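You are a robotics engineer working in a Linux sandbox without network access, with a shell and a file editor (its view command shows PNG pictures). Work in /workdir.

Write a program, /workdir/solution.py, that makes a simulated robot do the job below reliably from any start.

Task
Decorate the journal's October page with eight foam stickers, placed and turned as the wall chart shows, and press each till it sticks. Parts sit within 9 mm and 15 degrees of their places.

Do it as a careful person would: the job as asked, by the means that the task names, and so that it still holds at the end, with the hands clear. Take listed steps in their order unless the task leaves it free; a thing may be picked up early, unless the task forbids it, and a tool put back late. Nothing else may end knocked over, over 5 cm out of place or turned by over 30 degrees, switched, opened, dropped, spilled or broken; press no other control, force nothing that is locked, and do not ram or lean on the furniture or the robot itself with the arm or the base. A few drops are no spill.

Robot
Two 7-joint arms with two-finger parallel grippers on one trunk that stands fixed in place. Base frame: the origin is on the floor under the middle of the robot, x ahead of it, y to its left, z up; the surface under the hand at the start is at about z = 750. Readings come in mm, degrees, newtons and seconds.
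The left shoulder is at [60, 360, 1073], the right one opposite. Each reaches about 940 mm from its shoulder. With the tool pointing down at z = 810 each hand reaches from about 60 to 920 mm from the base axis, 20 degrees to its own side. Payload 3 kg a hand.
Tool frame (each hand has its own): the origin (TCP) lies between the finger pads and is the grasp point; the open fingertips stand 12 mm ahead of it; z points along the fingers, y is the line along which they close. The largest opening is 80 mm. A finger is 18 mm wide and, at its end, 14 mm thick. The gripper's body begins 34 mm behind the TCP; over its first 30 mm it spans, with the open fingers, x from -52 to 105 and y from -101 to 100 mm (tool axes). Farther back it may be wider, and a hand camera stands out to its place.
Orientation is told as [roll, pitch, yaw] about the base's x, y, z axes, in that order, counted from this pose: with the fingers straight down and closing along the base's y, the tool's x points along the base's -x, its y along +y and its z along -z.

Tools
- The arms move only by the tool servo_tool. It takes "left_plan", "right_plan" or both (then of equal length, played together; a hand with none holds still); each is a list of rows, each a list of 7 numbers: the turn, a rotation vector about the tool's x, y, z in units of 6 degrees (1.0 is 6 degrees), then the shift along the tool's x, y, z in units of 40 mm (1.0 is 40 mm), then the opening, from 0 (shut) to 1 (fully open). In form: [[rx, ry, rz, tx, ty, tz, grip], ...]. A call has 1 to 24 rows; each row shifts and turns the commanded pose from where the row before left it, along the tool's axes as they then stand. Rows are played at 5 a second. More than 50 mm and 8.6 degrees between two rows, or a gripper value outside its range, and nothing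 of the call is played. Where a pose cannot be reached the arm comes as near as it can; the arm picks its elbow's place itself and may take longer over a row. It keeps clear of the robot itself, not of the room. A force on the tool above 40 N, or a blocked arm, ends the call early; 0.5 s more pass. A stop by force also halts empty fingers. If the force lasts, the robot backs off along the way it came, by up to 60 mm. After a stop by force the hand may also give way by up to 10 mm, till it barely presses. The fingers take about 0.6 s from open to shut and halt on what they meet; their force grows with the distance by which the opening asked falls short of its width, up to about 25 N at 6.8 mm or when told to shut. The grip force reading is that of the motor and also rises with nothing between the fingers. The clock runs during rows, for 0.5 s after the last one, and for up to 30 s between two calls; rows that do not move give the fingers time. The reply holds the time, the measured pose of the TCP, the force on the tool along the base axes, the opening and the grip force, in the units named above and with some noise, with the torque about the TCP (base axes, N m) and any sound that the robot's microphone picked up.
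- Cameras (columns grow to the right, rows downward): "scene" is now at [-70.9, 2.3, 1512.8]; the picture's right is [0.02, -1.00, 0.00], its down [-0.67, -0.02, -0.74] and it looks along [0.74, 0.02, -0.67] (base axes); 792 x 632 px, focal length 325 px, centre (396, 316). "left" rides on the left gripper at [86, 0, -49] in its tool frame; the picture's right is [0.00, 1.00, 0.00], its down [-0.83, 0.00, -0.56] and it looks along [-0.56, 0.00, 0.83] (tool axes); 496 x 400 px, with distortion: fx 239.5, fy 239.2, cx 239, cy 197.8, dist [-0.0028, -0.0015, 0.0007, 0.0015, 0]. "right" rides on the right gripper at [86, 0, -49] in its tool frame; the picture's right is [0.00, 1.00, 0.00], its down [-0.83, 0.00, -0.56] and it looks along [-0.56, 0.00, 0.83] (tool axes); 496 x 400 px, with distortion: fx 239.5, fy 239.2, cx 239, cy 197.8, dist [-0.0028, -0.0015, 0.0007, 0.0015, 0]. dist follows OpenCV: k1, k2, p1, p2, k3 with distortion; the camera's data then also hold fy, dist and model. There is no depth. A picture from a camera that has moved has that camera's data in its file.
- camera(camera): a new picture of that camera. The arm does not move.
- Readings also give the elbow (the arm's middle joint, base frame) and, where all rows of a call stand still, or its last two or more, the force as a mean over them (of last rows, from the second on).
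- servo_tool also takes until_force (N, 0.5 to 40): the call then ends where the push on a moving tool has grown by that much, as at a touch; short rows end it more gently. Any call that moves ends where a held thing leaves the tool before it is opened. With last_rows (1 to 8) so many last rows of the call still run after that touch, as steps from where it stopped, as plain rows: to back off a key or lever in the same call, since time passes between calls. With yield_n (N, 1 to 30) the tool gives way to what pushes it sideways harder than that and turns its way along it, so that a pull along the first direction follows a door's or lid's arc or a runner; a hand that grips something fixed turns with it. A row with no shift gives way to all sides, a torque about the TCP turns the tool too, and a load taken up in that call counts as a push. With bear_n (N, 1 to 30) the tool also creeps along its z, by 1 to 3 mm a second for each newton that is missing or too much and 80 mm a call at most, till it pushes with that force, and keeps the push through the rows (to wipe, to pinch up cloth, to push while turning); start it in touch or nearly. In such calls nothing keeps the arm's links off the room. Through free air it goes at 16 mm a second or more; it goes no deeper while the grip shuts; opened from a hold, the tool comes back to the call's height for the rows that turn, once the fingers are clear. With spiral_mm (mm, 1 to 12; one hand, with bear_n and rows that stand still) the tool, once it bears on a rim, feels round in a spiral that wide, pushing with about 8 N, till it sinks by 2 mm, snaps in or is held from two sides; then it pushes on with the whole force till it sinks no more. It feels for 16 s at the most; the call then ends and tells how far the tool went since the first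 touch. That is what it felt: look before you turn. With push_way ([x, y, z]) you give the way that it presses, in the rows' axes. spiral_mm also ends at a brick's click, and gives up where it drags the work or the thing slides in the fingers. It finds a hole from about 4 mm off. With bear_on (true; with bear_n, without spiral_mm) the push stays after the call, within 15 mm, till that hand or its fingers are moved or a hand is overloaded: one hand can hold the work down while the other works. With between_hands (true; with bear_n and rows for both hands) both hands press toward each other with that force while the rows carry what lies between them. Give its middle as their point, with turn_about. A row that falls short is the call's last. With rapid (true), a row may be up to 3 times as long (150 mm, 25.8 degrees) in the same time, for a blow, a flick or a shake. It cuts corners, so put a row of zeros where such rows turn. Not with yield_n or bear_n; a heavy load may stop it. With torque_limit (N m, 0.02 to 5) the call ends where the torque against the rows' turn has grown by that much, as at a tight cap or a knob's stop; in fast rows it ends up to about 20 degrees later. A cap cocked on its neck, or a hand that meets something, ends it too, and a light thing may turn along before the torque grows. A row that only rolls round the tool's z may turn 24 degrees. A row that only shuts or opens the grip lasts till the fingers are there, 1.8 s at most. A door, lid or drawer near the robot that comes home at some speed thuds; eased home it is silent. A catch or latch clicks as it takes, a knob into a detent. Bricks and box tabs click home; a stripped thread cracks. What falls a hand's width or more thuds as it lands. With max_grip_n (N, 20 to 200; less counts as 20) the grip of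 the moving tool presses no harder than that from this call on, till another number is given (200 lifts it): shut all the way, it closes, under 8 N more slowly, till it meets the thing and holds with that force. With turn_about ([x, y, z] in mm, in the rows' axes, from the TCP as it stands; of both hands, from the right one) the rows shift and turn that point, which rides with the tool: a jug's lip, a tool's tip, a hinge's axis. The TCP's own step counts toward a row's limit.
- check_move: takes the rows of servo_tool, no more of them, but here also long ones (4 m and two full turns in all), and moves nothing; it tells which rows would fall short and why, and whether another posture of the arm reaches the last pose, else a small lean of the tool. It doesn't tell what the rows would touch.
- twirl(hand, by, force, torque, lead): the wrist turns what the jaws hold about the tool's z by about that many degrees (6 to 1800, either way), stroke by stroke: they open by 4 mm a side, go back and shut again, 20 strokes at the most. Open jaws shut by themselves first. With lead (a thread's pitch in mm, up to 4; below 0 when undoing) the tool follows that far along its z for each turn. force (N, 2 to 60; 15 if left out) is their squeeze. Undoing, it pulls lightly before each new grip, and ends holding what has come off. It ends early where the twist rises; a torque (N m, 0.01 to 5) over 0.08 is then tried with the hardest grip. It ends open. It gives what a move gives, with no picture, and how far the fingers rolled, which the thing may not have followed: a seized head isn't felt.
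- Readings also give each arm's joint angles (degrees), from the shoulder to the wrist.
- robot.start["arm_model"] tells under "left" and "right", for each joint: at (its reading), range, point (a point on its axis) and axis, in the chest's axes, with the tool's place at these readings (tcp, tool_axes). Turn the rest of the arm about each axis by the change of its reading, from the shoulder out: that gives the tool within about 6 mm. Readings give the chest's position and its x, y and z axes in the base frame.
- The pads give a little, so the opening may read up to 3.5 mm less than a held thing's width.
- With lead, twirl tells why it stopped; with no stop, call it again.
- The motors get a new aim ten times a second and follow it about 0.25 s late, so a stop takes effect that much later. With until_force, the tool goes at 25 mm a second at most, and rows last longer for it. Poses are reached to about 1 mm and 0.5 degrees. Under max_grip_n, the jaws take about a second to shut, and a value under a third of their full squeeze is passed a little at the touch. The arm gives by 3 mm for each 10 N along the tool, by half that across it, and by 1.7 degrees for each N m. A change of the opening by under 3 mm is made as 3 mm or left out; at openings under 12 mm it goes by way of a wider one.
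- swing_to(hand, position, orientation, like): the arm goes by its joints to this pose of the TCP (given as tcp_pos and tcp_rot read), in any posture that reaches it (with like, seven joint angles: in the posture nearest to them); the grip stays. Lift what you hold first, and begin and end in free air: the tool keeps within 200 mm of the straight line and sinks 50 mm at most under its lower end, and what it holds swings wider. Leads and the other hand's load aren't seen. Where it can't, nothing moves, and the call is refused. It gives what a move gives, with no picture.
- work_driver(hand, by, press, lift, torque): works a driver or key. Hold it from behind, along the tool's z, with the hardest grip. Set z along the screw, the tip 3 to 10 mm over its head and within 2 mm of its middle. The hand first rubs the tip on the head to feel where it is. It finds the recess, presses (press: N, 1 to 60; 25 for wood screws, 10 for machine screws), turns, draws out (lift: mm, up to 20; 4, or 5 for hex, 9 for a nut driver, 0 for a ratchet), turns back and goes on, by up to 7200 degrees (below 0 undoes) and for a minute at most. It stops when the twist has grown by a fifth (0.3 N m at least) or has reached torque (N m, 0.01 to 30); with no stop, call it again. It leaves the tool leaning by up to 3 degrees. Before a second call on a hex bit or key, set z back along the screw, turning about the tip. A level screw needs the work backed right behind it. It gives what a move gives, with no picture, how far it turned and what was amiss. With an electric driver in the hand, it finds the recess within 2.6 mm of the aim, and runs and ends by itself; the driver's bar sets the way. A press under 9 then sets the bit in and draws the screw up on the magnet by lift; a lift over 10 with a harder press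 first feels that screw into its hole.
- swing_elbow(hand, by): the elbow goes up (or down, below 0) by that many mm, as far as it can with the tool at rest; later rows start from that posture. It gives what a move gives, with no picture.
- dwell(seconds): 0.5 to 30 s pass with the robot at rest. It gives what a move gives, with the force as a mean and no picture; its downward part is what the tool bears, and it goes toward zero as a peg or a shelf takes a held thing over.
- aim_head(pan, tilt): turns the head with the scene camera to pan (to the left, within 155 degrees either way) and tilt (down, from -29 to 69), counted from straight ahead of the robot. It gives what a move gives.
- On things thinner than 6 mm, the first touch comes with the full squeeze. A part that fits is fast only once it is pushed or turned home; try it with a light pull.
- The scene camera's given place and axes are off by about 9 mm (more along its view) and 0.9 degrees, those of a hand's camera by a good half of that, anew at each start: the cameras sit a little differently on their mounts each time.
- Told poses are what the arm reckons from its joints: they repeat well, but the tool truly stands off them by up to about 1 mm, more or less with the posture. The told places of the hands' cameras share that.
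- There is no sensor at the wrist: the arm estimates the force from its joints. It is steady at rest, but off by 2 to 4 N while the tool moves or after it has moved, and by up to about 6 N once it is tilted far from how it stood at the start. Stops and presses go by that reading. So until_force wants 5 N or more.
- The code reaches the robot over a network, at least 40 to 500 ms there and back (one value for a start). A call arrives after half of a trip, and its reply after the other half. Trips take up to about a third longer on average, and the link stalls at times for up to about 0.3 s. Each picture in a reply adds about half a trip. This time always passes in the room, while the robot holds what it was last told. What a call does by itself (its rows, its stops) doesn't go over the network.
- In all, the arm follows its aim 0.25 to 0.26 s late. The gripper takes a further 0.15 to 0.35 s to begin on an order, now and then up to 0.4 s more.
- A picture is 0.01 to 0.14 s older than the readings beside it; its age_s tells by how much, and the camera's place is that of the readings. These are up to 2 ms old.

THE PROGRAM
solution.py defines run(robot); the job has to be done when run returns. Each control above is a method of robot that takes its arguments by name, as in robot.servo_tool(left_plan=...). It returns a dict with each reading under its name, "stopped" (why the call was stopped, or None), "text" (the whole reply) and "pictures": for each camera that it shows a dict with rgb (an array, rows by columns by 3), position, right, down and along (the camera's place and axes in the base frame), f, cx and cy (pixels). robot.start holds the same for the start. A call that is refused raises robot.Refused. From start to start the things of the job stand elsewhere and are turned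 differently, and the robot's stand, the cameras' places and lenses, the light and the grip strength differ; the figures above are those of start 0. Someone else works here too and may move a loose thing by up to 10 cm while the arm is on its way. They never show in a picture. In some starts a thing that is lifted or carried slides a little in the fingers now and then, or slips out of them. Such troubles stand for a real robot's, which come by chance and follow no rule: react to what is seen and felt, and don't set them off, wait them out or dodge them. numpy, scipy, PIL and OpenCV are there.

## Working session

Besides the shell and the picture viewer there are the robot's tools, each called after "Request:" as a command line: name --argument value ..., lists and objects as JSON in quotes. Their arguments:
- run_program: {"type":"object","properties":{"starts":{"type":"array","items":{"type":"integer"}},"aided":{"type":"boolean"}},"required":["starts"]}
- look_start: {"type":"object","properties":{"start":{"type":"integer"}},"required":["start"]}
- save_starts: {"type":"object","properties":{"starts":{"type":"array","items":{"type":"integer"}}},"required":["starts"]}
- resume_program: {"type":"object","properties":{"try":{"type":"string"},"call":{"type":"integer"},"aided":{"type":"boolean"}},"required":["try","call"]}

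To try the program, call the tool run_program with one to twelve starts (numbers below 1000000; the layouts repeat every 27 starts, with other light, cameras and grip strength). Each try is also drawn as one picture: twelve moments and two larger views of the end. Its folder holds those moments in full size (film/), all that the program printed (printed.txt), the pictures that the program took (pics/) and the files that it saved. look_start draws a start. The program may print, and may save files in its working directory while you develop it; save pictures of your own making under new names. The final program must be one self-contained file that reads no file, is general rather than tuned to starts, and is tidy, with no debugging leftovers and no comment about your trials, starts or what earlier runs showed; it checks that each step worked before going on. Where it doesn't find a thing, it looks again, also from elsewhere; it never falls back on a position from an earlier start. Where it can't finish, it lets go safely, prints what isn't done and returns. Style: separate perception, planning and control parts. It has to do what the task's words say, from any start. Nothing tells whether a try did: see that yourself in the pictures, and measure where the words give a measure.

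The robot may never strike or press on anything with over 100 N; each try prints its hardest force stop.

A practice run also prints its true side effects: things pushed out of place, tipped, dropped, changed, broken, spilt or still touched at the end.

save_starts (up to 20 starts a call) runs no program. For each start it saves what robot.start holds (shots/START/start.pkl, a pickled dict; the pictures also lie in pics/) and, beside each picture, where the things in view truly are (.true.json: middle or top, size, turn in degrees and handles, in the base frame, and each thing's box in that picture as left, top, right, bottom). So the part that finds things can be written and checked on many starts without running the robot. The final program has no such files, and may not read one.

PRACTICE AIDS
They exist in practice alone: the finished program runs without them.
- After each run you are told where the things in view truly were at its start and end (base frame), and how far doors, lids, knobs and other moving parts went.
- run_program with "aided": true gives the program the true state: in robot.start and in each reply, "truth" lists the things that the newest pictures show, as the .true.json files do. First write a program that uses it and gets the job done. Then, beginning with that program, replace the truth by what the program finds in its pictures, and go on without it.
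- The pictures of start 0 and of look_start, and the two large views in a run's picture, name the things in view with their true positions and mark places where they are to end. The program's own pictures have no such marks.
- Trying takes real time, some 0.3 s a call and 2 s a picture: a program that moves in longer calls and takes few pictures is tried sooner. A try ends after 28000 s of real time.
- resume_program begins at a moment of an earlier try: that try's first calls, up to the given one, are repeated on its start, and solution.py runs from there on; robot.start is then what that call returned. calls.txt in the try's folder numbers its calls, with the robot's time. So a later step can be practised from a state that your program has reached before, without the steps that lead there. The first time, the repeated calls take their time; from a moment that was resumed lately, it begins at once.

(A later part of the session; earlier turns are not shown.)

```bash
cd /workdir; cat parts/p7* parts/p8*
```

```text
# ---------------------------------------------------------------------------------------------
# Control
# ---------------------------------------------------------------------------------------------

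ROWS_PER_CALL = 24
ROW_MM, ROW_DEGREES = 40.0, 6.0         # the units of a row
UPRIGHT = np.diag([-1.0, 1.0, -1.0])    # tool axes at zero roll, pitch and yaw
DOWN = np.array([0.0, 0.0, -1.0])
LEAST_GRIP_STEP = 3.2
GENTLEST_GRIP = 20.0
FOAM_SQUEEZE = (1.8, 12.0)              # least and most that a well gripped sticker answers with
MOST_STIFFNESS = 3.2                    # N per mm, of the arm on foam


class Arm:
    """One arm with its gripper and camera."""

    def __init__(self, robot, hand):
        self.robot, self.hand = robot, hand
        self.mount = np.zeros(4)
        self.biases = [np.zeros(3)]     # of the TCP's readings, against the camera's told places
        self.touches = []               # how far above their reckoned heights surfaces were met
        self.trail = []                 # the poses at which the last moves ended
        self.pose = np.zeros(5)
        self.note(robot.start)
        self.asked_opening = min(self.opening, FULL_OPENING)

    def note(self, reply):
        def reading(name):
            return reply[f"{self.hand}_{name}"]

        turn = Rotation.from_euler("xyz", reading("tcp_rot"), degrees=True)
        self.axes = turn.as_matrix() @ UPRIGHT
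        yaw = self.pose[3] + wrapped(bearing(self.axes[:2, 1]) - 90.0 - self.pose[3])
        tilt = np.degrees(np.arcsin(self.axes[2, 0]))
        self.tcp_reading = np.array(reading("tcp_pos"))
        self.pose = np.r_[self.tcp_reading - np.median(self.biases[-5:], 0), yaw, tilt]
        self.opening, self.squeeze = reading("grip_width"), reading("grasp_force")
        self.force = np.array(reply.get(f"{self.hand}_mean force", reading("wrist_force")))

    def play(self, steps, **options):
        """Play rows of [turn, shift] with the opening asked; returns why they stopped, or None."""
        for first in range(0, len(steps), ROWS_PER_CALL):
            rows = [[*map(float, step), self.asked_opening / FULL_OPENING]
                    for step in steps[first:first + ROWS_PER_CALL]]
            try:
                reply = self.robot.servo_tool(**{f"{self.hand}_plan": rows}, **options)
            except self.robot.Refused as refusal:
                raise Failure(f"the {self.hand} arm refused a move: {refusal}") from refusal
            self.note(reply)
            self.trail.append(self.pose)
            if reply["stopped"]:
                return reply["stopped"]
        return None

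    def steps_through(self, poses):
        points = np.r_[[self.pose[:3]], poses[:, :3]]
        axes = np.r_[[self.axes], tool_axes(poses)]
        back = axes[:-1].transpose(0, 2, 1)
        turns = Rotation.from_matrix(back @ axes[1:]).as_rotvec(degrees=True)
        shifts = (back @ np.diff(points, axis=0)[..., None])[..., 0]
        return np.c_[turns / ROW_DEGREES, shifts / ROW_MM]

    def follow(self, waypoints, pace=40.0):
        """Go through poses in free air, at so many mm a row, and come to rest at the last."""
        ahead = subdivided([self.pose, *waypoints], pace, 7.0)
        goal, carrying, false_alarms = ahead[-1:], self.holding, 0
        while len(ahead):
            leg = ahead[:ROWS_PER_CALL - 2]
            stop = self.play(np.r_[self.steps_through(leg), np.zeros((2, 6))])
            if not stop:
                ahead = ahead[len(leg):]
                continue
            # Foam that gives in the grip may lose touch with a pad for a moment.
            false_alarms += 1
            if "left the tool" not in stop or self.holding != carrying or false_alarms > 5:
                raise Failure(f"the {self.hand} arm was stopped: {stop}")
            nearest = np.linalg.norm((leg - self.pose) * [1, 1, 1, 5, 5], axis=1).argmin()
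            ahead = np.r_[subdivided([self.pose, leg[nearest]], pace, 7.0), ahead[nearest + 1:]]
        if 1.2 < np.linalg.norm(self.pose - goal) < 8.0:
            self.play(np.r_[self.steps_through(goal), np.zeros((2, 6))])
        if np.linalg.norm(self.pose - goal) > 3.0:
            raise Failure(f"the {self.hand} arm falls short of a pose")

    def shift(self, by, pace, rest=2, **options):
        """Shift the arm's aim, also against a load; returns why it stopped, or None."""
        count = max(1, int(np.ceil(np.linalg.norm(by) / pace)))
        step = np.r_[np.zeros(3), self.axes.T @ by / count / ROW_MM]
        return self.play(np.r_[[step] * count, np.zeros((rest, 6))], **options)

    def set_opening(self, opening):
        """Move the fingers, and wait till they and the foam between them have settled."""
        opening = float(np.clip(opening, 0.0, FULL_OPENING))
        if opening == self.asked_opening:
            return
        self.asked_opening = opening
        for _ in range(5):
            stop = self.play(np.zeros((7, 6)), max_grip_n=GENTLEST_GRIP)
            if not stop and (self.opening < 10.0 or self.squeeze < FOAM_SQUEEZE[1]):
                break

    @property
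    def holding(self):
        return self.squeeze > 0.9 and self.opening > 10.0

    def grip(self, width, squash):
        """Close on foam of about this width; returns whether it feels like that."""
        self.set_opening(width - squash)
        if self.squeeze < FOAM_SQUEEZE[0]:
            self.set_opening(self.asked_opening - LEAST_GRIP_STEP)
        return self.holding and self.squeeze < FOAM_SQUEEZE[1]

    def feel_down(self, pose, beyond):
        """Lower the hand to a pose and so far beyond it, till it touches; returns if it did."""
        self.follow([raised(pose, 4.0 if beyond else 11.0)], pace=12.0)
        for _ in range(3):
            way = DOWN * (self.pose[2] - pose[2] + beyond)
            if not self.shift(way, 1.0, rest=0, until_force=6.0):
                return False
            if self.pose[2] < pose[2] + self.touch_height + 1.0:
                break
        return True

    @property
    def touch_height(self):
        """How far above a surface's reckoned height the fingertips meet it."""
        return float(np.median(self.touches)) if self.touches else 1.0

    def set_down(self, pose):
        """Bring the fingertips onto the surface that a pose has them on, or else to the pose."""
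        if not self.feel_down(pose, 4.5):
            self.follow([raised(pose, self.touch_height + 0.5)], pace=2.0)
        elif abs(self.pose[2] - pose[2]) < 2.5:
            self.touches.append(self.pose[2] - pose[2])

    def press_down(self, top, force, seconds):
        """Press straight down at a pose that just touches; returns the force that was kept up."""
        self.follow([raised(top, 12.0)])
        self.follow([raised(top, 2.5)], pace=4.0)
        unloaded, start = self.force[2], self.pose[2]
        step, depth = 2.5, 0.0
        while step > 0.3 and depth < 16.0:
            if self.shift(DOWN * step, 0.8):
                raise Failure("the press was stopped")
            depth += step
            step = min(force - (self.force[2] - unloaded), 0.7 * force) / MOST_STIFFNESS
        if self.play(np.zeros((round(5 * seconds), 6))):
            raise Failure("the press was stopped")
        kept = self.force[2] - unloaded
        self.shift(-DOWN * depth, 0.8, rest=0)
        self.follow([np.r_[self.pose[:2], start + 15.0, self.pose[3:]]], pace=8.0)
        return kept

    def look(self):
        picture = self.robot.camera(camera=self.hand)["pictures"][self.hand]
        view = View(picture, self.opening, self.mount)
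        self.biases.append(self.tcp_reading - view.tcp)
        self.pose[:3] = view.tcp
        return view


# ---------------------------------------------------------------------------------------------
# The job
# ---------------------------------------------------------------------------------------------

HOVER = 35.0                  # height over a sticker of the last look before touching it
CLOSE_ENOUGH = (4.0, 6.0)     # offset and turn at which a sticker is left where it lies
GOOD_ENOUGH = (6.0, 10.0)     # the same, once it has been moved several times
TOLERANCE = (9.0, 15.0)
PRESS_FORCE, PRESS_SECONDS = 9.0, 2.0
MOST_STEPS = 6                # in a row, to bring one sticker to its goal
ROUNDS = 4


def within(offset, limits):
    return offset[0] <= limits[0] and offset[1] <= limits[1]


class Desk:
    """What is known of the things on the desk."""

    def __init__(self, obstacles, page):
        self.obstacles, self.page = obstacles, page
        self.places = {}     # of the stickers, where they were last seen or let go
        self.rack = None

    def on_page(self, place, margin=0.0):
        over = np.all(np.abs(self.page.inward(place.xy)) < PAGE_SIZE / 2 + margin)
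        return over and place.z < RAIL_Z

    def page_moved_to(self, page):
        for sticker, place in self.places.items():
            if self.on_page(place):
                self.places[sticker] = page.carrying(place.relative_to(self.page))
        self.page = page

    def rack_moved(self, seen):
        """Follow the rack after some of the untouched stickers on it, and those after the rack."""
        self.rack.follow(seen)
        for sticker, home in self.rack.homes.items():
            self.places[sticker] = seen.get(sticker, self.rack.place.carrying(home))

    def levelled(self, place):
        """A place of roughly measured height, put on the rail or page that it is about level with."""
        if abs(place.z - RAIL_Z - THICKNESS) < 4.0 and self.rack.covers(place.xy):
            return place._replace(z=RAIL_Z + THICKNESS)
        if abs(place.z - PAGE_Z - THICKNESS) < 3.0 and self.on_page(place):
            return place._replace(z=PAGE_Z + THICKNESS)
        return place

    def around(self, handled):
        """What is in the way when a sticker is handled."""
        spine = PAGE_SIZE[1] / 2
        facing_page = grid(np.arange(-105.0, 106.0, 3.0), np.arange(spine + 1, spine + 40, 4.0))
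        points = [self.rack.tops(),
                  at_height(self.page.outward(facing_page.reshape(-1, 2)), self.page.z + 8.0)]
        for sticker, place in self.places.items():
            if sticker is not handled:
                rings = np.r_[sticker.outline[::3], 0.5 * sticker.outline[::12]]
                points.append(at_height(place.outward(rings), place.z))
        return Surroundings(self.obstacles, np.concatenate(points))

    def resting_places(self, sticker, lettering):
        """Free places on the page where a sticker can be laid to be gripped anew."""
        spots = grid(np.arange(-80.0, 81.0, 8.0), np.arange(-44.0, 45.0, 8.0)).reshape(-1, 2)
        taken = np.r_[self.page.inward(self.around(sticker).clutter[:, :2]), lettering.points[::20]]
        room = cKDTree(taken).query(spots)[0] - np.linalg.norm(sticker.outline, axis=1).max()
        room = np.minimum(room, 8.0) - 0.01 * np.linalg.norm(spots - [-50, -20], axis=1)
        chosen = []
        for spot in spots[np.argsort(-room)[:np.sum(room > -2.0)]]:
            if all(np.linalg.norm(spot - other) > 35 for other in chosen):
                chosen.append(spot)
        return [self.page.carrying(Place(*spot, THICKNESS, turn))
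                for spot in chosen[:4] for turn in (0, 30, -30, 60, -60, 90, -90, 135, -135, 180)]


def places_to_look(middle):
    """A point, then points around it, the nearest first."""
    offsets = grid(*[150.0 * np.arange(-2, 3)] * 2).reshape(-1, 2)
    points = middle + offsets[np.argsort(np.linalg.norm(offsets, axis=1), kind="stable")]
    return [point for point in points if 380 < point[0] < 950 and abs(point[1]) < 500]


class Job:
    def __init__(self, robot):
        self.arms = {hand: Arm(robot, hand) for hand in HANDS}
        self.working = None
        self.desk = self.lettering = None
        self.stickers, self.grips, self.penalties = [], {}, {}
        self.lost = set()      # stickers whose place and height must be found anew
        self.ways = {}         # sticker -> points that it was carried over, the last first
        self.moves = Counter()
        self.placed, self.pressed = set(), set()
        self.troubles = {}

    # --- moving ---

    def travel(self, hand, pose, pace=40.0):
        """Take a hand to a pose, with the other one out of the way."""
        if self.working not in (None, hand):
            self.park()
        self.working, arm = hand, self.arms[hand]
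        arm.follow(plan_route(hand, arm.pose, pose, self.desk.obstacles, arm.holding), pace)
        return arm

    def park(self):
        if self.working:
            self.travel(self.working, PARKED[self.working])
            self.working = None

    def with_change_of_arm(self, hand, cost):
        return cost + (0.0 if hand == self.working else 0.7)

    def overview(self, point, z, distance):
        """A steep view of a point of the desk, by the arm that is better placed for it."""
        plans = {hand: plan_view(hand, np.r_[point, z], distance, self.desk.obstacles, arm.pose)
                 for hand, arm in self.arms.items()}
        hand = min(HANDS, key=lambda hand: self.with_change_of_arm(hand, plans[hand][0]))
        cost, pose = plans[hand]
        if not np.isfinite(cost):
            return None
        self.arms[hand].set_opening(FULL_OPENING)
        return self.travel(hand, pose).look()

    # --- getting ready ---

    def face_wall(self, arm):
        """Yield views of the wall ahead from several places."""
        side = np.sign(SHOULDER[arm.hand][1])
        for x, y, z in ((680, 250, 1100), (680, 80, 1100), (640, 420, 1100), (600, 200, 1220)):
            arm.follow([np.array([x, side * y, z, 0.0, CAMERA_SLANT - 90.0])])
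            yield arm.look()

    def calibrate(self, arm):
        arm.set_opening(FULL_OPENING)
        for view in self.face_wall(arm):
            mount = measure_mount(view)
            if mount is not None:
                arm.mount = mount
                return
        raise Failure(f"the {arm.hand} camera doesn't show the finger pads")

    def study_chart(self, arm):
        """Find the chart, judge its distance from two views, and read it from close by."""
        for far in self.face_wall(arm):
            far_corners = find_chart_frame(far)
            if far_corners is None:
                continue
            arm.follow([arm.pose + np.r_[70.0 * unit(far.rays(far_corners).mean(0)), 0, 0] + [0, 0, 20, 0, 0]])
            near = arm.look()
            near_corners = find_chart_frame(near)
            if near_corners is None:
                continue
            frame = triangulate([far, near], [far_corners, near_corners])
            distance = max(np.ptp(frame[:, 2]) * near.lens[1, 1] / 250.0, 220.0)
            for farther, aside in ((1.0, 0.0), (1.1, 50.0), (1.25, -50.0)):
                eye = frame.mean(0) + farther * distance * np.array([-1.0, 0.0, 0.23]) + [0, aside, 0]
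                pose = np.r_[eye - arm.axes @ CAMERA_AT, arm.pose[3:]]
< truncated lines 321-379 >
...            self.desk.places = places | dict.fromkeys(self.lost, self.desk.rack.place)
                    return
        raise Failure("the rack with the stickers wasn't found")

    # --- looking ---

    def note_page(self, view, reach=130.0):
        page = self.desk.page
        seen = (self.lettering.search(view, page, 15, 8) if reach < 200 else None) \
            or self.lettering.search(view, page, reach, 45)
        if seen:
            self.desk.page_moved_to(seen.place)
        return bool(seen)

    def see_page(self):
        """Measure the page's place; returns a view of the whole page."""
        for point in places_to_look(self.desk.page.xy):
            view = self.overview(point, PAGE_Z, 240.0)
            if view and self.note_page(view):
                if np.linalg.norm(self.desk.page.xy - point) < 25:
                    return view
                return self.see_page()
        raise Failure("the October page wasn't found")

    def note_rack(self, view, rack):
        """Look for the untouched stickers on a rack at this place, and follow it if they show."""
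        homes = self.desk.rack.homes
        found = {sticker: sticker.pattern.search(view, rack.carrying(home), 20, 30)
                 for sticker, home in homes.items()}
        seen = {sticker: sighting.place for sticker, sighting in found.items() if sighting}
        if len(seen) > len(homes) / 2:
            self.desk.rack_moved(seen)

    def locate(self, sticker):
        """Measure a sticker's place, and that of the page or rack that it lies on."""
        desk = self.desk
        if desk.on_page(desk.places[sticker], margin=10.0):
            view = self.see_page()
        else:
            view = self.overview(desk.places[sticker].xy, desk.places[sticker].z, 220.0)
            if view:
                self.note_rack(view, desk.rack.place)
        seen = None
        if view and sticker not in self.lost:
            seen = sticker.pattern.search(view, desk.places[sticker], 10, 30)
        if seen:
            desk.places[sticker] = seen.place
        else:
            self.find_again(sticker)
        return desk.places[sticker]

    def find_again(self, sticker):
        desk = self.desk
        self.lost.add(sticker)
        place, view = self.hunt(sticker)
        self.lost.discard(sticker)
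        home = desk.rack.homes.get(sticker)
        if home and place.z > RAIL_Z:
            self.note_rack(view, place.carrying(Place(0, 0, 0, 0).relative_to(home)))
        desk.places[sticker] = place
        if home and not within(place.offset_from(desk.rack.place.carrying(home)), (4.0, 8.0)):
            del desk.rack.homes[sticker]

    def hunt(self, sticker):
        """Look for a sticker along its last way and all around; returns its place and a view."""
        desk = self.desk
        points = []
        for point in chain(self.ways.get(sticker, []), places_to_look(desk.places[sticker].xy)):
            # The sticker sheets beyond the journal show the same pictures.
            if desk.page.inward(point)[1] < PAGE_SIZE[1] / 2 and all(
                    np.linalg.norm(point - other) > 90 for other in points):
                points.append(point)
        for point in points:
            view = self.overview(point, PAGE_Z, 260.0)
            found = [sticker.pattern.search(view, Place(*point, z + THICKNESS, 0.0), 120)
                     for z in (RAIL_Z, PAGE_Z, TABLE_Z) if view]
            for seen in sorted(filter(None, found), key=lambda seen: -seen.score):
                place = self.confirm(sticker, seen.place)
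                if place:
                    return place, view
        raise Failure("it wasn't found")

    def confirm(self, sticker, place):
        """A sticker's place and height from two near views, or None if it isn't there."""
        first = self.overview(place.xy, place.z, 180.0)
        if first is None:
            return None
        arm = self.arms[self.working]
        sideways = np.r_[40.0 * heading(arm.pose[3] + 90.0), 0, 0, 0]
        poses = np.array([arm.pose + sideways, arm.pose - sideways])
        second = self.travel(arm.hand, poses[pose_costs(arm.hand, poses, self.desk.obstacles).argmin()]).look()
        found = [sticker.pattern.search(view, place, 25, 30) for view in (first, second)]
        if not all(found):
            return None
        pixels = [[view.pixels(np.array(seen.place[:3]))] for view, seen in zip((first, second), found)]
        start = Place(*triangulate([first, second], pixels)[0], found[0].place.turn)
        seen = sticker.pattern.refine([first, second], start, free_height=True)
        plausible = TABLE_Z - 2 < seen.place.z < RAIL_Z + 40 and seen.score > sticker.pattern.least_score
        return self.desk.levelled(seen.place) if plausible else None

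    def last_look(self, arm, sticker, limits):
        """From just above a sticker, measure its place once more."""
        expected = self.desk.places[sticker]
        seen = sticker.pattern.search(arm.look(), expected, 12, 30)
        if not (seen and within(seen.place.offset_from(expected), limits)):
            self.lost.add(sticker)
            raise Failure("it wasn't where it had been seen")
        return seen.place

    # --- handling ---

    def transfer(self, sticker):
        """Move a sticker to its goal, or to a place on the page from where that can be done."""
        desk, grips, source = self.desk, self.grips[sticker], self.desk.places[sticker]
        penalties = {}
        for hand, arm in self.arms.items():
            # Skimming over a rail takes a hand that has felt how high things are.
            skimming = (grips.depth == 0) & (on_rail(source) and not arm.touches)
            penalties[hand] = self.with_change_of_arm(hand, self.penalties[sticker] + 10 * skimming)
        choice, end = plan_transfer(
            grips, penalties, source, desk.page.carrying(sticker.goal),
            desk.resting_places(sticker, self.lettering), desk.around(sticker))
        # Should the sticker need moving again, like grips are then less welcome.
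        alike = np.abs(wrapped(2 * (grips.yaw - choice.contact.yaw))) < 20
        self.penalties[sticker] += 0.5 * alike * (1 + (grips.tilt == choice.contact.tilt))
        end_on_page = end.relative_to(desk.page)
        self.ways.pop(sticker, None)
        self.pressed.clear()    # the fingers may brush any of them loose
        arm = self.pick(choice.hand, sticker, choice.contact)
        arm.trail = [arm.pose]
        try:
            self.lay(arm, sticker, choice.contact, end_on_page)
        except Failure:
            desk.places[sticker] = Place(*arm.pose[:2], TABLE_Z + THICKNESS, 0.0)
            self.ways[sticker] = subdivided([*arm.trail, arm.pose], 20.0, 360.0)[::-1, :2]
            self.lost.add(sticker)
            raise
        self.moves[sticker] += 1

    def pick(self, hand, sticker, grip):
        hover = contact_poses(hand, grip, self.desk.places[sticker])
        arm = self.travel(hand, raised(hover, HOVER - min(grip.tilt, 0)))
        arm.set_opening(grip.span + 2 * PICK_PLAY)
        place = self.desk.places[sticker] = self.last_look(arm, sticker, (7.0, 12.0))
        self.desk.rack.homes.pop(sticker, None)
        pose = contact_poses(hand, grip, place)
        if on_rail(place):
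            arm.feel_down(raised(pose, arm.touch_height - (grip.depth or -0.7)), 0.0)
        else:
            arm.follow([raised(pose, 12.0)])
            arm.set_down(pose)
        if arm.pose[2] > pose[2] + arm.touch_height + THICKNESS - 1.5:
            raise Failure("a finger came down on something")
        if not arm.grip(grip.width, SQUASH if grip.depth else 0.75 * SQUASH):
            raise Failure("the fingers didn't get hold of it")
        return arm

    def carry(self, arm, pose):
        """Take a held sticker to a pose."""
        if arm.holding:
            self.travel(arm.hand, pose, pace=25.0)
        if not arm.holding:
            raise Failure("it slipped out of the fingers")

    def grip_as_held(self, arm, sticker, grip):
        """The grip as the camera shows it now; as it was, if the sticker doesn't show clearly."""
        hand = hand_place(arm.pose)
        turn = hand.turn - grip.yaw
        expected = Place(*(hand.xy - turned([grip.x, grip.y], turn)),
                         hand.z - tip_depth(grip.tilt) + THICKNESS + grip.depth, turn)
        squash = np.clip(arm.opening / grip.width, 0.7, 1.0)
        seen = sticker.pattern.search(arm.look(), expected, 10, 36, squash) if grip.tilt > -15 else None
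        if not seen:
            return grip
        held, relative = grip.copy(), hand.relative_to(seen.place)
        held.x, held.y, held.yaw = relative.x, relative.y, relative.turn
        return held

    def lay(self, arm, sticker, grip, end_on_page):
        """Lift a gripped sticker, carry it to a place on the page, and let go of it there."""
        desk, hand = self.desk, arm.hand
        arm.follow([raised(arm.pose, 12.0 + grip.depth)], pace=4.0)
        cost, pose = plan_view(hand, np.r_[desk.page.xy, PAGE_Z], 160.0, desk.obstacles,
                               contact_poses(hand, grip, desk.page.carrying(end_on_page)), steadiness=3.0)
        if np.isfinite(cost):
            self.carry(arm, pose)
            self.note_page(arm.look())
        around = desk.around(sticker)
        for end in [desk.page.carrying(end_on_page), *desk.resting_places(sticker, self.lettering)]:
            if np.isfinite(laying_costs(hand, np.rec.array([tuple(grip)], CONTACT), end, around)[0]):
                break
        else:
            raise Failure("there is no place to lay it with this grip")
        self.carry(arm, raised(contact_poses(hand, grip, end), 15.0))
        held = self.grip_as_held(arm, sticker, grip)
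        if np.isfinite(pose_costs(hand, contact_poses(hand, held, end)[None], desk.obstacles)[0]):
            grip = held
        arm.set_down(contact_poses(hand, grip, end))
        arm.set_opening(grip.span + 2 * RELEASE_PLAY)
        desk.places[sticker] = end
        arm.follow([raised(arm.pose, 20.0)], pace=10.0)

    def press(self, sticker):
        """Press a sticker onto the page with the shut fingertips."""
        place, contacts, costs = self.desk.places[sticker], press_contacts(), {}
        for hand, arm in self.arms.items():
            poses = raised(contact_poses(hand, contacts, place), THICKNESS)
            costs[hand] = (self.with_change_of_arm(hand, contacts.cost)
                           + pose_costs(hand, poses, self.desk.obstacles)
                           + 0.002 * np.abs(poses[:, 3] - arm.pose[3]))
        cost, hand, contact = cheapest(costs, contacts)
        if not np.isfinite(cost):
            raise Failure("the fingers can't get at it")
        arm = self.travel(hand, raised(contact_poses(hand, contact, place), HOVER - min(contact.tilt, 0)))
        place = self.last_look(arm, sticker, (6.0, 10.0))
        arm.set_opening(0.0)
        top = raised(contact_poses(hand, contact, place), THICKNESS)
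        if arm.press_down(top, PRESS_FORCE, PRESS_SECONDS) < 0.8 * PRESS_FORCE:
            raise Failure("it wasn't pressed hard enough")

    # --- the steps of the job ---

    def offset(self, sticker):
        """How far a sticker is from its goal, by what was last seen."""
        return self.desk.places[sticker].offset_from(self.desk.page.carrying(sticker.goal))

    def give_up_step(self, sticker, failure):
        self.troubles[sticker] = str(failure)
        self.let_go()

    def bring_to_goal(self, sticker):
        """Look and move a sticker in turn, until it is seen to lie at its goal."""
        for steps_left in range(MOST_STEPS, -1, -1):
            try:
                self.locate(sticker)
                limits = CLOSE_ENOUGH if self.moves[sticker] < 3 else GOOD_ENOUGH
                if within(self.offset(sticker), limits):
                    self.placed.add(sticker)
                    return
                if steps_left:
                    self.transfer(sticker)
            except Failure as failure:
                self.give_up_step(sticker, failure)

    def fasten(self, sticker):
        """Press a placed sticker; after a press that didn't work, look for it and press anew."""
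        for attempt in range(3):
            try:
                if attempt:
                    self.locate(sticker)
                if within(self.offset(sticker), TOLERANCE):
                    self.press(sticker)
                    self.pressed.add(sticker)
                return
            except Failure as failure:
                self.give_up_step(sticker, failure)

    def inspect(self):
        """Look at the page, and strike off the stickers that aren't at their goals any more."""
        for sticker in filter(self.placed.copy().__contains__, self.stickers):
            try:
                self.locate(sticker)
                if not within(self.offset(sticker), np.add(GOOD_ENOUGH, 1.0)):
                    raise Failure("it was shifted from its place")
            except Failure as failure:
                self.troubles[sticker] = str(failure)
                self.placed.discard(sticker)
                self.pressed.discard(sticker)

    def decorate(self):
        for _ in range(ROUNDS):
            for sticker in 2 * self.stickers:
                if sticker not in self.placed:
                    self.bring_to_goal(sticker)
            for sticker in self.stickers:
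                if sticker in self.placed - self.pressed:
                    self.fasten(sticker)
            self.inspect()
            if len(self.pressed) == len(self.stickers):
                return

    def let_go(self):
        """Free the working hand: set down what it holds, and lift it off the desk."""
        arm = self.arms.get(self.working)
        if arm is None:
            return
        if arm.holding:
            arm.shift(DOWN * (arm.pose[2] - TABLE_Z), 3.0, rest=0, until_force=6.0)
            arm.shift(-DOWN, 1.0)
        if arm.asked_opening > 0.0:
            arm.set_opening(max(arm.asked_opening, arm.opening) + SQUASH + 2 * RELEASE_PLAY)
        arm.shift(-DOWN * max(CARRY_Z - arm.pose[2], 0.0), 10.0)

    def withdraw(self):
        self.let_go()
        self.park()

    def report(self):
        for sticker in self.stickers:
            if sticker in self.pressed:
                distance, turn = self.offset(sticker)
                print(f"Done: {sticker.name}, off by {distance:.1f} mm and {turn:.0f} degrees.")
            else:
                trouble = self.troubles.get(sticker, "it wasn't placed and pressed")
                print(f"Not done: {sticker.name}: {trouble}.")


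def run(robot):
    job = Job(robot)
    try:
        job.prepare()
        job.decorate()
    except Failure as failure:
        print(f"The job was given up: {failure}.")
    try:
        job.withdraw()
    except Failure as failure:
        print(f"The hands couldn't be parked: {failure}.")
    job.report()
```

```bash
cd /workdir; sed -n 150,225p parts/p8_job.py; ls dev; cat dev/debug.py
```

```text
            arm.follow([arm.pose + np.r_[70.0 * unit(far.rays(far_corners).mean(0)), 0, 0] + [0, 0, 20, 0, 0]])
            near = arm.look()
            near_corners = find_chart_frame(near)
            if near_corners is None:
                continue
            frame = triangulate([far, near], [far_corners, near_corners])
            distance = max(np.ptp(frame[:, 2]) * near.lens[1, 1] / 250.0, 220.0)
            for farther, aside in ((1.0, 0.0), (1.1, 50.0), (1.25, -50.0)):
                eye = frame.mean(0) + farther * distance * np.array([-1.0, 0.0, 0.23]) + [0, aside, 0]
                pose = np.r_[eye - arm.axes @ CAMERA_AT, arm.pose[3:]]
                if np.isfinite(reach_costs(arm.hand, pose[None])[0]):
                    arm.follow([pose])
                    view = arm.look()
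                    corners = find_chart_frame(view)
                    chart = None if corners is None else read_chart(view, corners)
                    if chart:
                        return chart
        return None

    def scan(self, arm, point):
        """A view of the desk around a point from well above, and the stereo points in it."""
        middle = aimed_poses(np.r_[point, TABLE_Z], 390.0, [0.0], [10.0])[0]
        views = []
        for step in ((0, 0), (0, 40), (-40, 0), (0, -40), (40, 0)):
            arm.follow([middle + np.r_[step, 0, 0, 0]])
            views.append(arm.look())
        return views[0], stereo_points(views)

    def prepare(self):
        for arm in self.arms.values():
            arm.follow([raised(arm.pose, max(1050.0 - arm.pose[2], 0.0)), PARKED[arm.hand]])
        chart, scans = None, []
        for hand, point in (("left", (640, 180)), ("right", (700, -120))):
            arm = self.arms[hand]
            self.calibrate(arm)
            chart = chart or self.study_chart(arm)
            scans.append(self.scan(arm, point))
            arm.follow([PARKED[hand]])
        if not chart:
            raise Failure("the wall chart couldn't be read")
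        self.stickers, self.lettering = chart
        for sticker in self.stickers:
            self.grips[sticker] = grip_contacts(sticker)
            self.penalties[sticker] = np.zeros(len(self.grips[sticker]))
        views, points = zip(*scans)
        ahead = views[0].on_level([views[0].lens[:2, 2]], PAGE_Z)[0]
        self.desk = Desk(Obstacles(np.concatenate(points)), Place(*ahead, PAGE_Z, 0.0))
        if not self.note_page(views[0], reach=220.0):
            self.see_page()
        self.find_rack(views[::-1])

    def stickers_around(self, view, point):
        """The places of the stickers that a view shows at the rails' height around a point."""
        around = Place(*point, RAIL_Z + THICKNESS, 0.0)
        found = {sticker: sticker.pattern.search(view, around, 140) for sticker in self.stickers}
        return {sticker: seen.place for sticker, seen in found.items() if seen}

    def find_rack(self, views):
        """Note where the stickers lie on the first green thing that carries most of them."""
        middle = np.mean([view.eye[:2] for view in views], 0)
        others = (self.overview(point, RAIL_Z, 330.0) for point in places_to_look(middle))
        for view in filter(None, chain(views, others)):
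            for patch in green_patches(view):
                near = self.overview(patch, RAIL_Z, 240.0)
                places = self.stickers_around(near or view, patch)
                if len(places) > STICKER_COUNT // 2:
                    self.desk.rack = Rack(places)
                    self.lost = set(self.stickers) - set(places)
                    self.desk.places = places | dict.fromkeys(self.lost, self.desk.rack.place)
                    return
        raise Failure("the rack with the stickers wasn't found")

    # --- looking ---

    def note_page(self, view, reach=130.0):
        page = self.desk.page
base.py
brief.py
crop.py
debug.py
e1.py
e10.py
e11.py
e12.py
e13.py
e14.py
e15.py
e2.py
e3.py
e4.py
e5.py
e6.py
e7.py
e8.py
e9.py
errlog.py
fin.py
geo.py
knock.py
lib.py
mont.py
presslog.py
t_cal.py
t_cal2.py
t_cal3.py
t_cal4.py
t_cal5.py
t_cal6.py
t_cal7.py
t_chart.py
t_chart0.py
t_close.py
t_desk.py
t_fit.py
t_lolly.py
t_match.py
t_match2.py
t_out.py
t_pads.py
t_plan.py
t_shape.py
t_stereo.py


# ---- development logging ----
import pickle, time, traceback
_LOG = open('log.txt', 'w')
_S = {'t': 0.0, 'truth': {}, 'fresh': {}, 'n': 0, 'depth': 0, 'job': None, 'calls': 0}
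_NAMES = ['ice cream', 'donut', 'ice lolly', 'macaron', 'strawberry', 'cupcake', 'cheesecake', 'chocolate cake']
np.set_printoptions(linewidth=200, suppress=True, precision=1)
def _log(*a):
    print('%6.1f c%-4d' % (_S['t'], _S['calls']), '  ' * _S['depth'], *a, file=_LOG, flush=True)
def _name(k):
    j = _S['job']
    return _NAMES[j.stickers.index(k)] if j and k in j.stickers else '?'
def _fmt(v):
    if isinstance(v, Sticker): return _name(v)
    if isinstance(v, Place): return '(%.1f %.1f %.1f %.1f)' % tuple(v)
    if isinstance(v, Arm): return v.hand
    if isinstance(v, np.record): return '<x%.1f y%.1f yaw%.0f t%.0f d%.1f o%.1f w%.1f c%.1f>' % tuple(v)
    if isinstance(v, np.recarray): return 'contacts'
    if isinstance(v, np.ndarray): return str(v) if v.size < 7 else 'arr'
    if isinstance(v, (float, np.floating)): return '%.2f' % v
    if isinstance(v, (tuple, list)): return '[' + ' '.join(map(_fmt, v[:8])) + ']'
    if isinstance(v, (View, Pattern, Obstacles)): return type(v).__name__
    if isinstance(v, dict): return 'dict'
    return str(v)
def _trace(cls, name, enter=True, after=None):
    inner = getattr(cls, name)
    def outer(self, *a, **k):
        if enter: _log(name, *map(_fmt, a)); _S['depth'] += 1
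        try:
            r = inner(self, *a, **k)
        except Exception as e:
            _log('!!', name, type(e).__name__, e); raise
        finally:
            if enter: _S['depth'] -= 1
        if after: _log(' ' + name, *([] if enter else map(_fmt, a)), '->', _fmt(r), after(self, r, *a))
        return r
    setattr(cls, name, outer)
def _true(k, place):
    t = _S['fresh'].get('foam %s sticker' % _name(k))
    if not t: return ''
    p = _tplace(k, t); a = _S['job'].arms[_S['job'].working]
    return 'TRUE %s tilt %s err(hand axes) %s %.0f' % (_fmt(p), t['tilt'], turned(place.xy - p.xy, -a.pose[3]), wrapped(place.turn - p.turn))
_DT = [-10, 0, 20, 0, 0, -20, 0, 20]
def _tplace(k, t):
    dt = _DT[_S['job'].stickers.index(k)]; o = turned(k.outline, dt)
    return Place(*(t['centre'][:2] - turned((o.min(0) + o.max(0)) / 2, t['yaw'] + 90)), t['centre'][2] + 2, wrapped(t['yaw'] + 90 + dt))
def _armstate(a): return '%s pose %s F %s open %.1f asked %.1f sq %.1f elbow %s' % (a.hand, a.pose, a.force, a.opening, a.asked_opening, a.squeeze, np.int32(a.elbow))
for _n in ('prepare', 'bring_to_goal', 'fasten', 'inspect', 'transfer', 'pick', 'lay', 'press', 'let_go', 'withdraw', 'hunt'): _trace(Job, _n)
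_trace(Job, 'calibrate', False, lambda s, r, a: '%s bias %s' % (np.round(a.mount, 2), a.biases[-1]))
_trace(Job, 'locate', False, lambda s, r, k: 'off %s %s' % (_fmt(s.offset(k)), _true(k, r)))
_trace(Job, 'confirm', False, lambda s, r, k, p: '')
_trace(Job, 'last_look', False, lambda s, r, a, k, l: _true(k, r))
_trace(Job, 'grip_as_held', False, lambda s, r, a, k, g: _true(k, hand_place(a.pose)))
_trace(Job, 'note_rack', False, lambda s, r, *a: '%s rails %s' % (_fmt(s.desk.rack.place), s.desk.rack.rails))
_trace(Job, 'note_page', False, lambda s, r, *a: '%s %s %s' % (s.working, _fmt(s.desk.page), [(t['centre'], t['yaw']) for n, t in _S['fresh'].items() if n == 'bullet journal']))
for _n in ('grip', 'press_down', 'feel_down'): _trace(Arm, _n, False, lambda s, r, *a: _armstate(s))
_note, _look, _play, _init, _plan = Arm.note, Arm.look, Arm.play, Job.__init__, plan_transfer
def _n2(self, reply):
    _S['t'] = reply.get('t', _S['t']); _S['truth'].update({t['name']: t for t in reply.get('truth') or []}); _note(self, reply); self.elbow = reply[self.hand + '_elbow']
Arm.note = _n2
def _p2(self, steps, **o):
    _S['calls'] += -(-len(steps) // 24)
    r = _play(self, steps, **o)
    if r and 'as was asked' not in r: _log('STOP', r[:70], _armstate(self))
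    return r
Arm.play = _p2
def _l2(self):
    _S['calls'] += 1
    robot = self.robot
    class Tap:
        def camera(_, **k):
            r = robot.camera(**k); _S['fresh'] = {t['name']: t for t in r.get('truth') or []}; return r
    self.robot = Tap()
    try: v = _look(self)
    finally: self.robot = robot
    print(self.hand, self.biases[-1].round(2).tolist(), self.pose.round(0).tolist(), file=_BIAS, flush=True)
    return v
_BIAS = open('bias.txt', 'w')
Arm.look = _l2
def _i2(self, robot):
    _init(self, robot); _S['job'] = self
Job.__init__ = _i2
def plan_transfer(*a):
    r = _plan(*a); _log('plan', _fmt(r)); return r
```

```bash
cd /workdir; ls runs | tail -8; ls runs/021_start108 runs/021_start108/pics | head -20; ls runs/021_start108/pics | wc -l; cat dev/brief.py; cat dev/lib.py | head -80
```

```text
020_start0
020_start2
020_start3
020_start6
021_start108
021_start99
022_start0
022_start2
runs/021_start108:
bias.txt
calls.txt
film
film.png
fin.txt
log.txt
pics
printed.txt
solution.py

runs/021_start108/pics:
000_left.json
000_left.png
000_right.json
000_right.png
000_scene.json
000_scene.png
007_left.json
007_left.png
2794
import sys,re
# short log: plans, grips, failures
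keep=('plan ','grip ','!!','STOP','grip_as_held','locate','last_look','confirm','hunt','press_down','note_rack')
pat=sys.argv[2] if len(sys.argv)>2 else None
t0,t1=(float(sys.argv[3]),float(sys.argv[4])) if len(sys.argv)>4 else (0,1e9)
for l in open(sys.argv[1]):
    t=float(l.split()[0])
    if not t0<=t<=t1: continue
    l=re.sub(r' +',' ',l.rstrip()); l=re.sub(r' elbow \[.*?\]','',l); l=l.replace('err(hand axes)','err')
    if (pat and re.search(pat,l)) or (not pat and any(k in l for k in keep)): print(l[:200])
import glob, pickle, sys
exec(''.join(open(f).read() for f in sorted(glob.glob('/workdir/parts/p*.py'))))
STARTS=(0,2,3,6,8,9,10,14,19,21,24,28)
NAMES=['ice cream','donut','ice lolly','macaron','strawberry','cupcake','cheesecake','chocolate cake']
def oldview(f,hand,mount=np.zeros(4)):
    p=pickle.load(open(f,'rb')); L=p['last']
    R=Rotation.from_euler('xyz',L[hand+'_tcp_rot'],degrees=True).as_matrix()@np.diag([-1.,1,-1])
    v=View(p,L[hand+'_grip_width'],mount); v.truth={t['name']:t for t in p['truth'] or []}
    return v
def chart_of(s):
    for t in (s,s+4,0):
        if t not in STARTS: continue
        v=oldview(f'/workdir/runs/010_start{t}/chartC.pkl','left'); c=find_chart_frame(v)
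        if c is not None: return v,c,read_chart(v,c)
np.set_printoptions(linewidth=200,suppress=True,precision=2)
def newview(f,mount=np.zeros(4)):
    p,tcp,axes,op,truth,pose=pickle.load(open(f,'rb'))
    v=View(p,op,mount); v.truth={t['name']:t for t in truth or []}; v.pose=pose; return v
import json
def picview(f,opening=80.,mount=np.zeros(4)):
    p=json.load(open(f[:-4]+'.json')); p['rgb']=cv2.imread(f)[...,::-1]
    C=np.array([p['right'],p['down'],p['along']]); s,c=np.sin(np.radians(34.2)),np.cos(np.radians(34.2))
    axes=C.T@np.array([[0,1,0],[-c,0,-s],[-s,0,c]])
    v=View(p,opening,mount)
    v.pose=np.r_[v.tcp,bearing(axes[:2,1])-90,np.degrees(np.arcsin(axes[2,0]))]; return v
def run_chart(d):
    """mounts and chart of a run folder"""
    M={}; chart=None
    for h in HANDS:
        for f in [f for f in sorted(glob.glob(f'{d}/pics/*_{h}.png')) if '/000_' not in f][:8]:
            v=picview(f)
            if v.pose[4]>-40: break
            if h not in M:
                m=measure_mount(v)
                if m is not None: M[h]=m
            if h=='left' and v.tcp[0]>800 and chart is None:
                c=find_chart_frame(v); chart=read_chart(v,c) if c is not None else None
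        M.setdefault(h,np.zeros(4))
    return M,chart
```

```bash
cd /workdir; python3 dev/brief.py runs/021_start108/log.txt '.' 6850 6990 | cut -c1-220
```

```text
6862.8 c2713 press_down [679.3 177.5 775.7 -63.6 -25. ] 9.00 2.00 -> 8.55 left pose [679.4 177.8 793.8 -63.8 -25. ] F [ 2.5 1.3 -1.2] open 0.0 asked 0.0 sq 16.6
6862.8 c2713 fasten macaron
6862.8 c2713 press macaron
6865.2 c2715 last_look left macaron [6.00 10.00] -> (611.7 181.6 761.0 0.3) TRUE (611.6 181.0 761.0 0.0) tilt 0 err [-0.6 0.3] 0
6879.4 c2723 press_down [611.7 181.6 773. -79.7 0. ] 9.00 2.00 -> 8.18 left pose [611.3 181.2 791.1 -79.7 0.1] F [ 2.5 1.3 -1.7] open 0.0 asked 0.0 sq 16.5
6879.4 c2723 fasten strawberry
6879.4 c2723 press strawberry
6881.4 c2725 !! last_look Failure it wasn't where it had been seen
6881.4 c2725 !! press Failure it wasn't where it had been seen
6881.4 c2725 let_go
6889.0 c2730 note_page View -> True left (606.2 229.8 757.0 0.2) []
6889.0 c2730 hunt strawberry
6897.1 c2736 confirm strawberry (574.9 279.2 754.0 -0.4) -> None
6901.2 c2740 confirm strawberry (574.9 280.4 761.0 -0.5) -> None
6906.6 c2745 confirm strawberry (574.9 284.0 782.0 -1.5) -> None
6949.0 c2764 !! hunt Failure the left arm falls short of a pose
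6949.0 c2764 !! locate Failure the left arm falls short of a pose
6949.0 c2764 let_go
6953.1 c2767 note_page View -> True left (606.8 230.4 757.0 0.2) []
6953.1 c2767 hunt strawberry
6961.0 c2773 confirm strawberry (575.5 281.2 754.0 -1.6) -> (575.7 280.5 761.0 0.2)
6961.0 c2773 locate strawberry -> (575.7 280.5 761.0 0.2) off [1.01 0.00] TRUE (576.1 278.8 761.0 0.0) tilt 0 err [-1.1 -1.3] 0
6961.0 c2773 press strawberry
6963.6 c2775 !! last_look Failure it wasn't where it had been seen
6963.6 c2775 !! press Failure it wasn't where it had been seen
6963.6 c2775 let_go
6965.1 c2776 fasten cupcake
6965.1 c2776 press cupcake
6966.9 c2778 last_look left cupcake [6.00 10.00] -> (527.9 276.2 761.0 0.9) TRUE (528.0 276.1 761.0 0.0) tilt 0 err [-0. -0.1] 1
6983.8 c2786 press_down [ 527.9 276.2 773. -129.1 0. ] 9.00 2.00 -> 8.79 left pose [ 528.1 275.7 790.6 -128.9 0.1] F [ 1.5 3. -2.8] open 0.0 asked 0.0 sq 1.3
6983.8 c2786 fasten cheesecake
6983.8 c2786 press cheesecake
6985.6 c2788 last_look left cheesecake [6.00 10.00] -> (526.4 232.2 761.0 0.0) TRUE (525.5 231.5 761.0 0.0) tilt 0 err [-1. 0.2] 0
```

```bash
cd /workdir; python3 dev/brief.py runs/021_start108/log.txt 'plan |grip |!!|STOP|hunt|bring_to' 0 1500 | cut -c1-170 | head -90
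```

```text
 68.7 c41 bring_to_goal ice cream
 83.3 c44 plan [[2.09 right <x-1.1 y-4.7 yaw60 t-20 d2.5 o45.4 w45.3 c1.9>] (540.9 192.9 761.0 -0.0)]
 100.4 c50 STOP stopped in row 7 (right hand): the held thing left the tool; the comma right pose [849.4 -99.5 790.4 41.3 -20. ] F [ 1.1 -0.5 0.3] open 38.9 asked 39.3 sq
 102.5 c51 grip 45.26 6.00 -> True right pose [849.3 -99.4 790.4 41.3 -20. ] F [2.2 0.6 0.7] open 40.9 asked 39.3 sq 5.5
 131.0 c63 hunt ice cream
 197.8 c88 !! hunt Failure it wasn't found
 197.8 c88 !! locate Failure it wasn't found
 206.8 c92 hunt ice cream
 278.7 c122 !! hunt Failure it wasn't found
 278.7 c122 !! locate Failure it wasn't found
 287.7 c126 hunt ice cream
 353.2 c151 !! hunt Failure it wasn't found
 353.2 c151 !! locate Failure it wasn't found
 362.0 c155 hunt ice cream
 424.3 c181 !! hunt Failure it wasn't found
 424.3 c181 !! locate Failure it wasn't found
 432.8 c185 hunt ice cream
 500.1 c214 !! hunt Failure it wasn't found
 500.1 c214 !! locate Failure it wasn't found
 507.3 c217 hunt ice cream
 567.7 c243 !! hunt Failure it wasn't found
 567.7 c243 !! locate Failure it wasn't found
 571.0 c244 bring_to_goal donut
 573.3 c246 plan [[1.92 left <x0.4 y-1.7 yaw252 t0 d5.0 o32.7 w32.7 c0.9>] (686.0 224.0 761.0 -0.1)]
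 587.9 c252 STOP stopped in row 4 (left hand): the held thing left the tool; the comman left pose [ 727.6 -23.7 786.4 -116. 0.3] F [ 1.4 2. -0.4] open 23.0 asked 26.7 sq 
 590.4 c253 grip 32.67 6.00 -> True left pose [ 727.6 -23.7 786.5 -116. 0.3] F [ 1.6 2. -0.4] open 27.7 asked 26.7 sq 4.9
 614.8 c266 bring_to_goal ice lolly
 620.0 c269 plan [[2.21 right <x-1.2 y-4.9 yaw66 t-14 d5.0 o32.7 w32.7 c1.5>] (532.2 242.3 761.0 -0.1)]
 634.3 c273 STOP stopped in row 7 (right hand): the held thing left the tool; the comma right pose [786.2 -35.7 840.6 77.9 -14.2] F [-0.9 -0.2 0.5] open 36.7 asked 41.7 s
 636.4 c275 !! last_look Failure it wasn't where it had been seen
 636.4 c275 !! pick Failure it wasn't where it had been seen
 636.4 c275 !! transfer Failure it wasn't where it had been seen
 646.2 c280 hunt ice lolly
 812.8 c344 !! hunt Failure it wasn't found
 812.8 c344 !! locate Failure it wasn't found
 821.4 c348 hunt ice lolly
1008.5 c418 !! hunt Failure it wasn't found
1008.5 c418 !! locate Failure it wasn't found
1017.0 c422 hunt ice lolly
1211.6 c490 !! hunt Failure it wasn't found
1211.6 c490 !! locate Failure it wasn't found
1219.2 c493 hunt ice lolly
1308.3 c524 !! hunt Failure the left arm falls short of a pose
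1308.3 c524 !! locate Failure the left arm falls short of a pose
1312.6 c527 hunt ice lolly
```

```bash
cd /workdir; ls runs/021_start108/pics | grep -E '^(272[3-6]|277[3-6]|273[2-6])'; cat dev/mont.py; python3 dev/mont.py view/s1.png 2 1.5 runs/021_start108/pics/2725_left.png runs/021_start108/pics/2775_left.png
```

```text
2724_right.json
2724_right.png
2734_right.json
2734_right.png
2736_right.json
2736_right.png
import sys, pickle, cv2, numpy as np
def load(p):
    if p.endswith('.pkl'): return cv2.cvtColor(pickle.load(open(p,'rb'))['rgb'], cv2.COLOR_RGB2BGR)
    return cv2.imread(p)
out, cols, sc = sys.argv[1], int(sys.argv[2]), float(sys.argv[3])
ims=[]
for p in sys.argv[4:]:
    im=load(p)
    if im.shape[:2]==(400,496): im=im[::-1,::-1]
    im=cv2.resize(im,None,fx=sc,fy=sc,interpolation=cv2.INTER_CUBIC if sc>=1 else cv2.INTER_AREA)
    cv2.putText(im,p.split('/')[-1],(4,14),0,0.45,(0,255,255),1)
    ims.append(im)
H=max(i.shape[0] for i in ims); W=max(i.shape[1] for i in ims)
rows=(len(ims)+cols-1)//cols
g=np.zeros((rows*H,cols*W,3),np.uint8)
for k,i in enumerate(ims): g[k//cols*H:k//cols*H+i.shape[0],k%cols*W:k%cols*W+i.shape[1]]=i
cv2.imwrite(out,g)[ WARN:0@0.008] global loadsave.cpp:275 findDecoder imread_('runs/021_start108/pics/2725_left.png'): can't open/read file: check file path/integrity
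Traceback (most recent call last):
  File "/workdir/dev/mont.py", line 9, in <module>
    if im.shape[:2]==(400,496): im=im[::-1,::-1]
       ^^^^^^^^
AttributeError: 'NoneType' object has no attribute 'shape'
```

```bash
cd /workdir; ls runs/021_start108/pics | grep -E '^27[0-9][0-9]_.*png' | tr '\n' ' '; grep -n camera runs/021_start108/calls.txt | awk '$0 ~ / (68[6-9][0-9]|69[0-7][0-9])\./' | head -30
```

```text
2701_right.png 2704_right.png 2707_right.png 2709_right.png 2712_right.png 2715_right.png 2718_right.png 2721_right.png 2724_right.png 2729_left.png 2734_right.png 2736_right.png 2739_right.png 2741_right.png 2743_right.png 2745_right.png 2747_right.png 2751_right.png 2754_right.png 2757_right.png 2759_right.png 2764_left.png 2768_left.png 2780_left.png 2792_left.png 2715:2715 6865.3 s camera
2725:2725 6881.6 s camera
2730:2730 6889.2 s camera
2732:2732 6891.3 s camera
2734:2734 6895.2 s camera
2736:2736 6897.2 s camera
2738:2738 6899.3 s camera
2740:2740 6901.3 s camera
2742:2742 6903.5 s camera
2745:2745 6906.7 s camera
2747:2747 6909.5 s camera
2749:2749 6914.1 s camera
2751:2751 6918.7 s camera
2754:2754 6925.1 s camera
2757:2757 6931.3 s camera
2760:2760 6937.1 s camera
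2763:2763 6943.7 s camera
2767:2767 6953.2 s camera
2769:2769 6955.3 s camera
2771:2771 6959.1 s camera
2773:2773 6961.2 s camera
2775:2775 6963.7 s camera
2778:2778 6967.0 s camera
```

```bash
cd /workdir; cat runs/021_start108/pics/2729_left.json; echo; tail -3 runs/021_start108/calls.txt; ls runs/021_start108/pics | sort -n | tail -4; grep -c camera runs/021_start108/calls.txt; ls runs/021_start108/pics | grep -c png
```

```text
{"position": [920.5, 157.3, 1016.0], "right": [0.261, -0.9654, 0.0044], "down": [-0.9518, -0.2566, 0.1676], "along": [-0.1607, -0.0479, -0.9858], "f": 239.5, "cx": 239.0, "cy": 197.8, "fy": 239.2, "dist": [-0.0028, -0.0015, 0.0007, 0.0015, 0], "model": "radial", "age_s": 0.092}
4264 10713.6 s camera
4265 10715.0 s servo_tool
4266 10718.4 s servo_tool
4358_left.json
4358_left.png
4360_left.json
4360_left.png
1394
1397
```

```bash
cd /workdir; cat > dev/picof.py <<'E'
import sys,glob,os
# picof.py rundir call...  -> picture files of these camera calls
d=sys.argv[1]
calls=[int(l.split()[0]) for l in open(d+'/calls.txt') if l.split()[-1]=='camera']
pics=sorted((f for f in glob.glob(d+'/pics/*.png') if '/000_' not in f),key=lambda f:int(os.path.basename(f).split('_')[0]))
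print(' '.join(pics[calls.index(int(c))] for c in sys.argv[2:]))
E
python3 dev/mont.py view/s1.png 2 1.5 $(python3 dev/picof.py runs/021_start108 2725 2775 2734 2736); python3 dev/picof.py runs/021_start108 2725 2775 2734 2736
```

```text
runs/021_start108/pics/2812_left.png runs/021_start108/pics/2863_left.png runs/021_start108/pics/2821_left.png runs/021_start108/pics/2823_left.png
```

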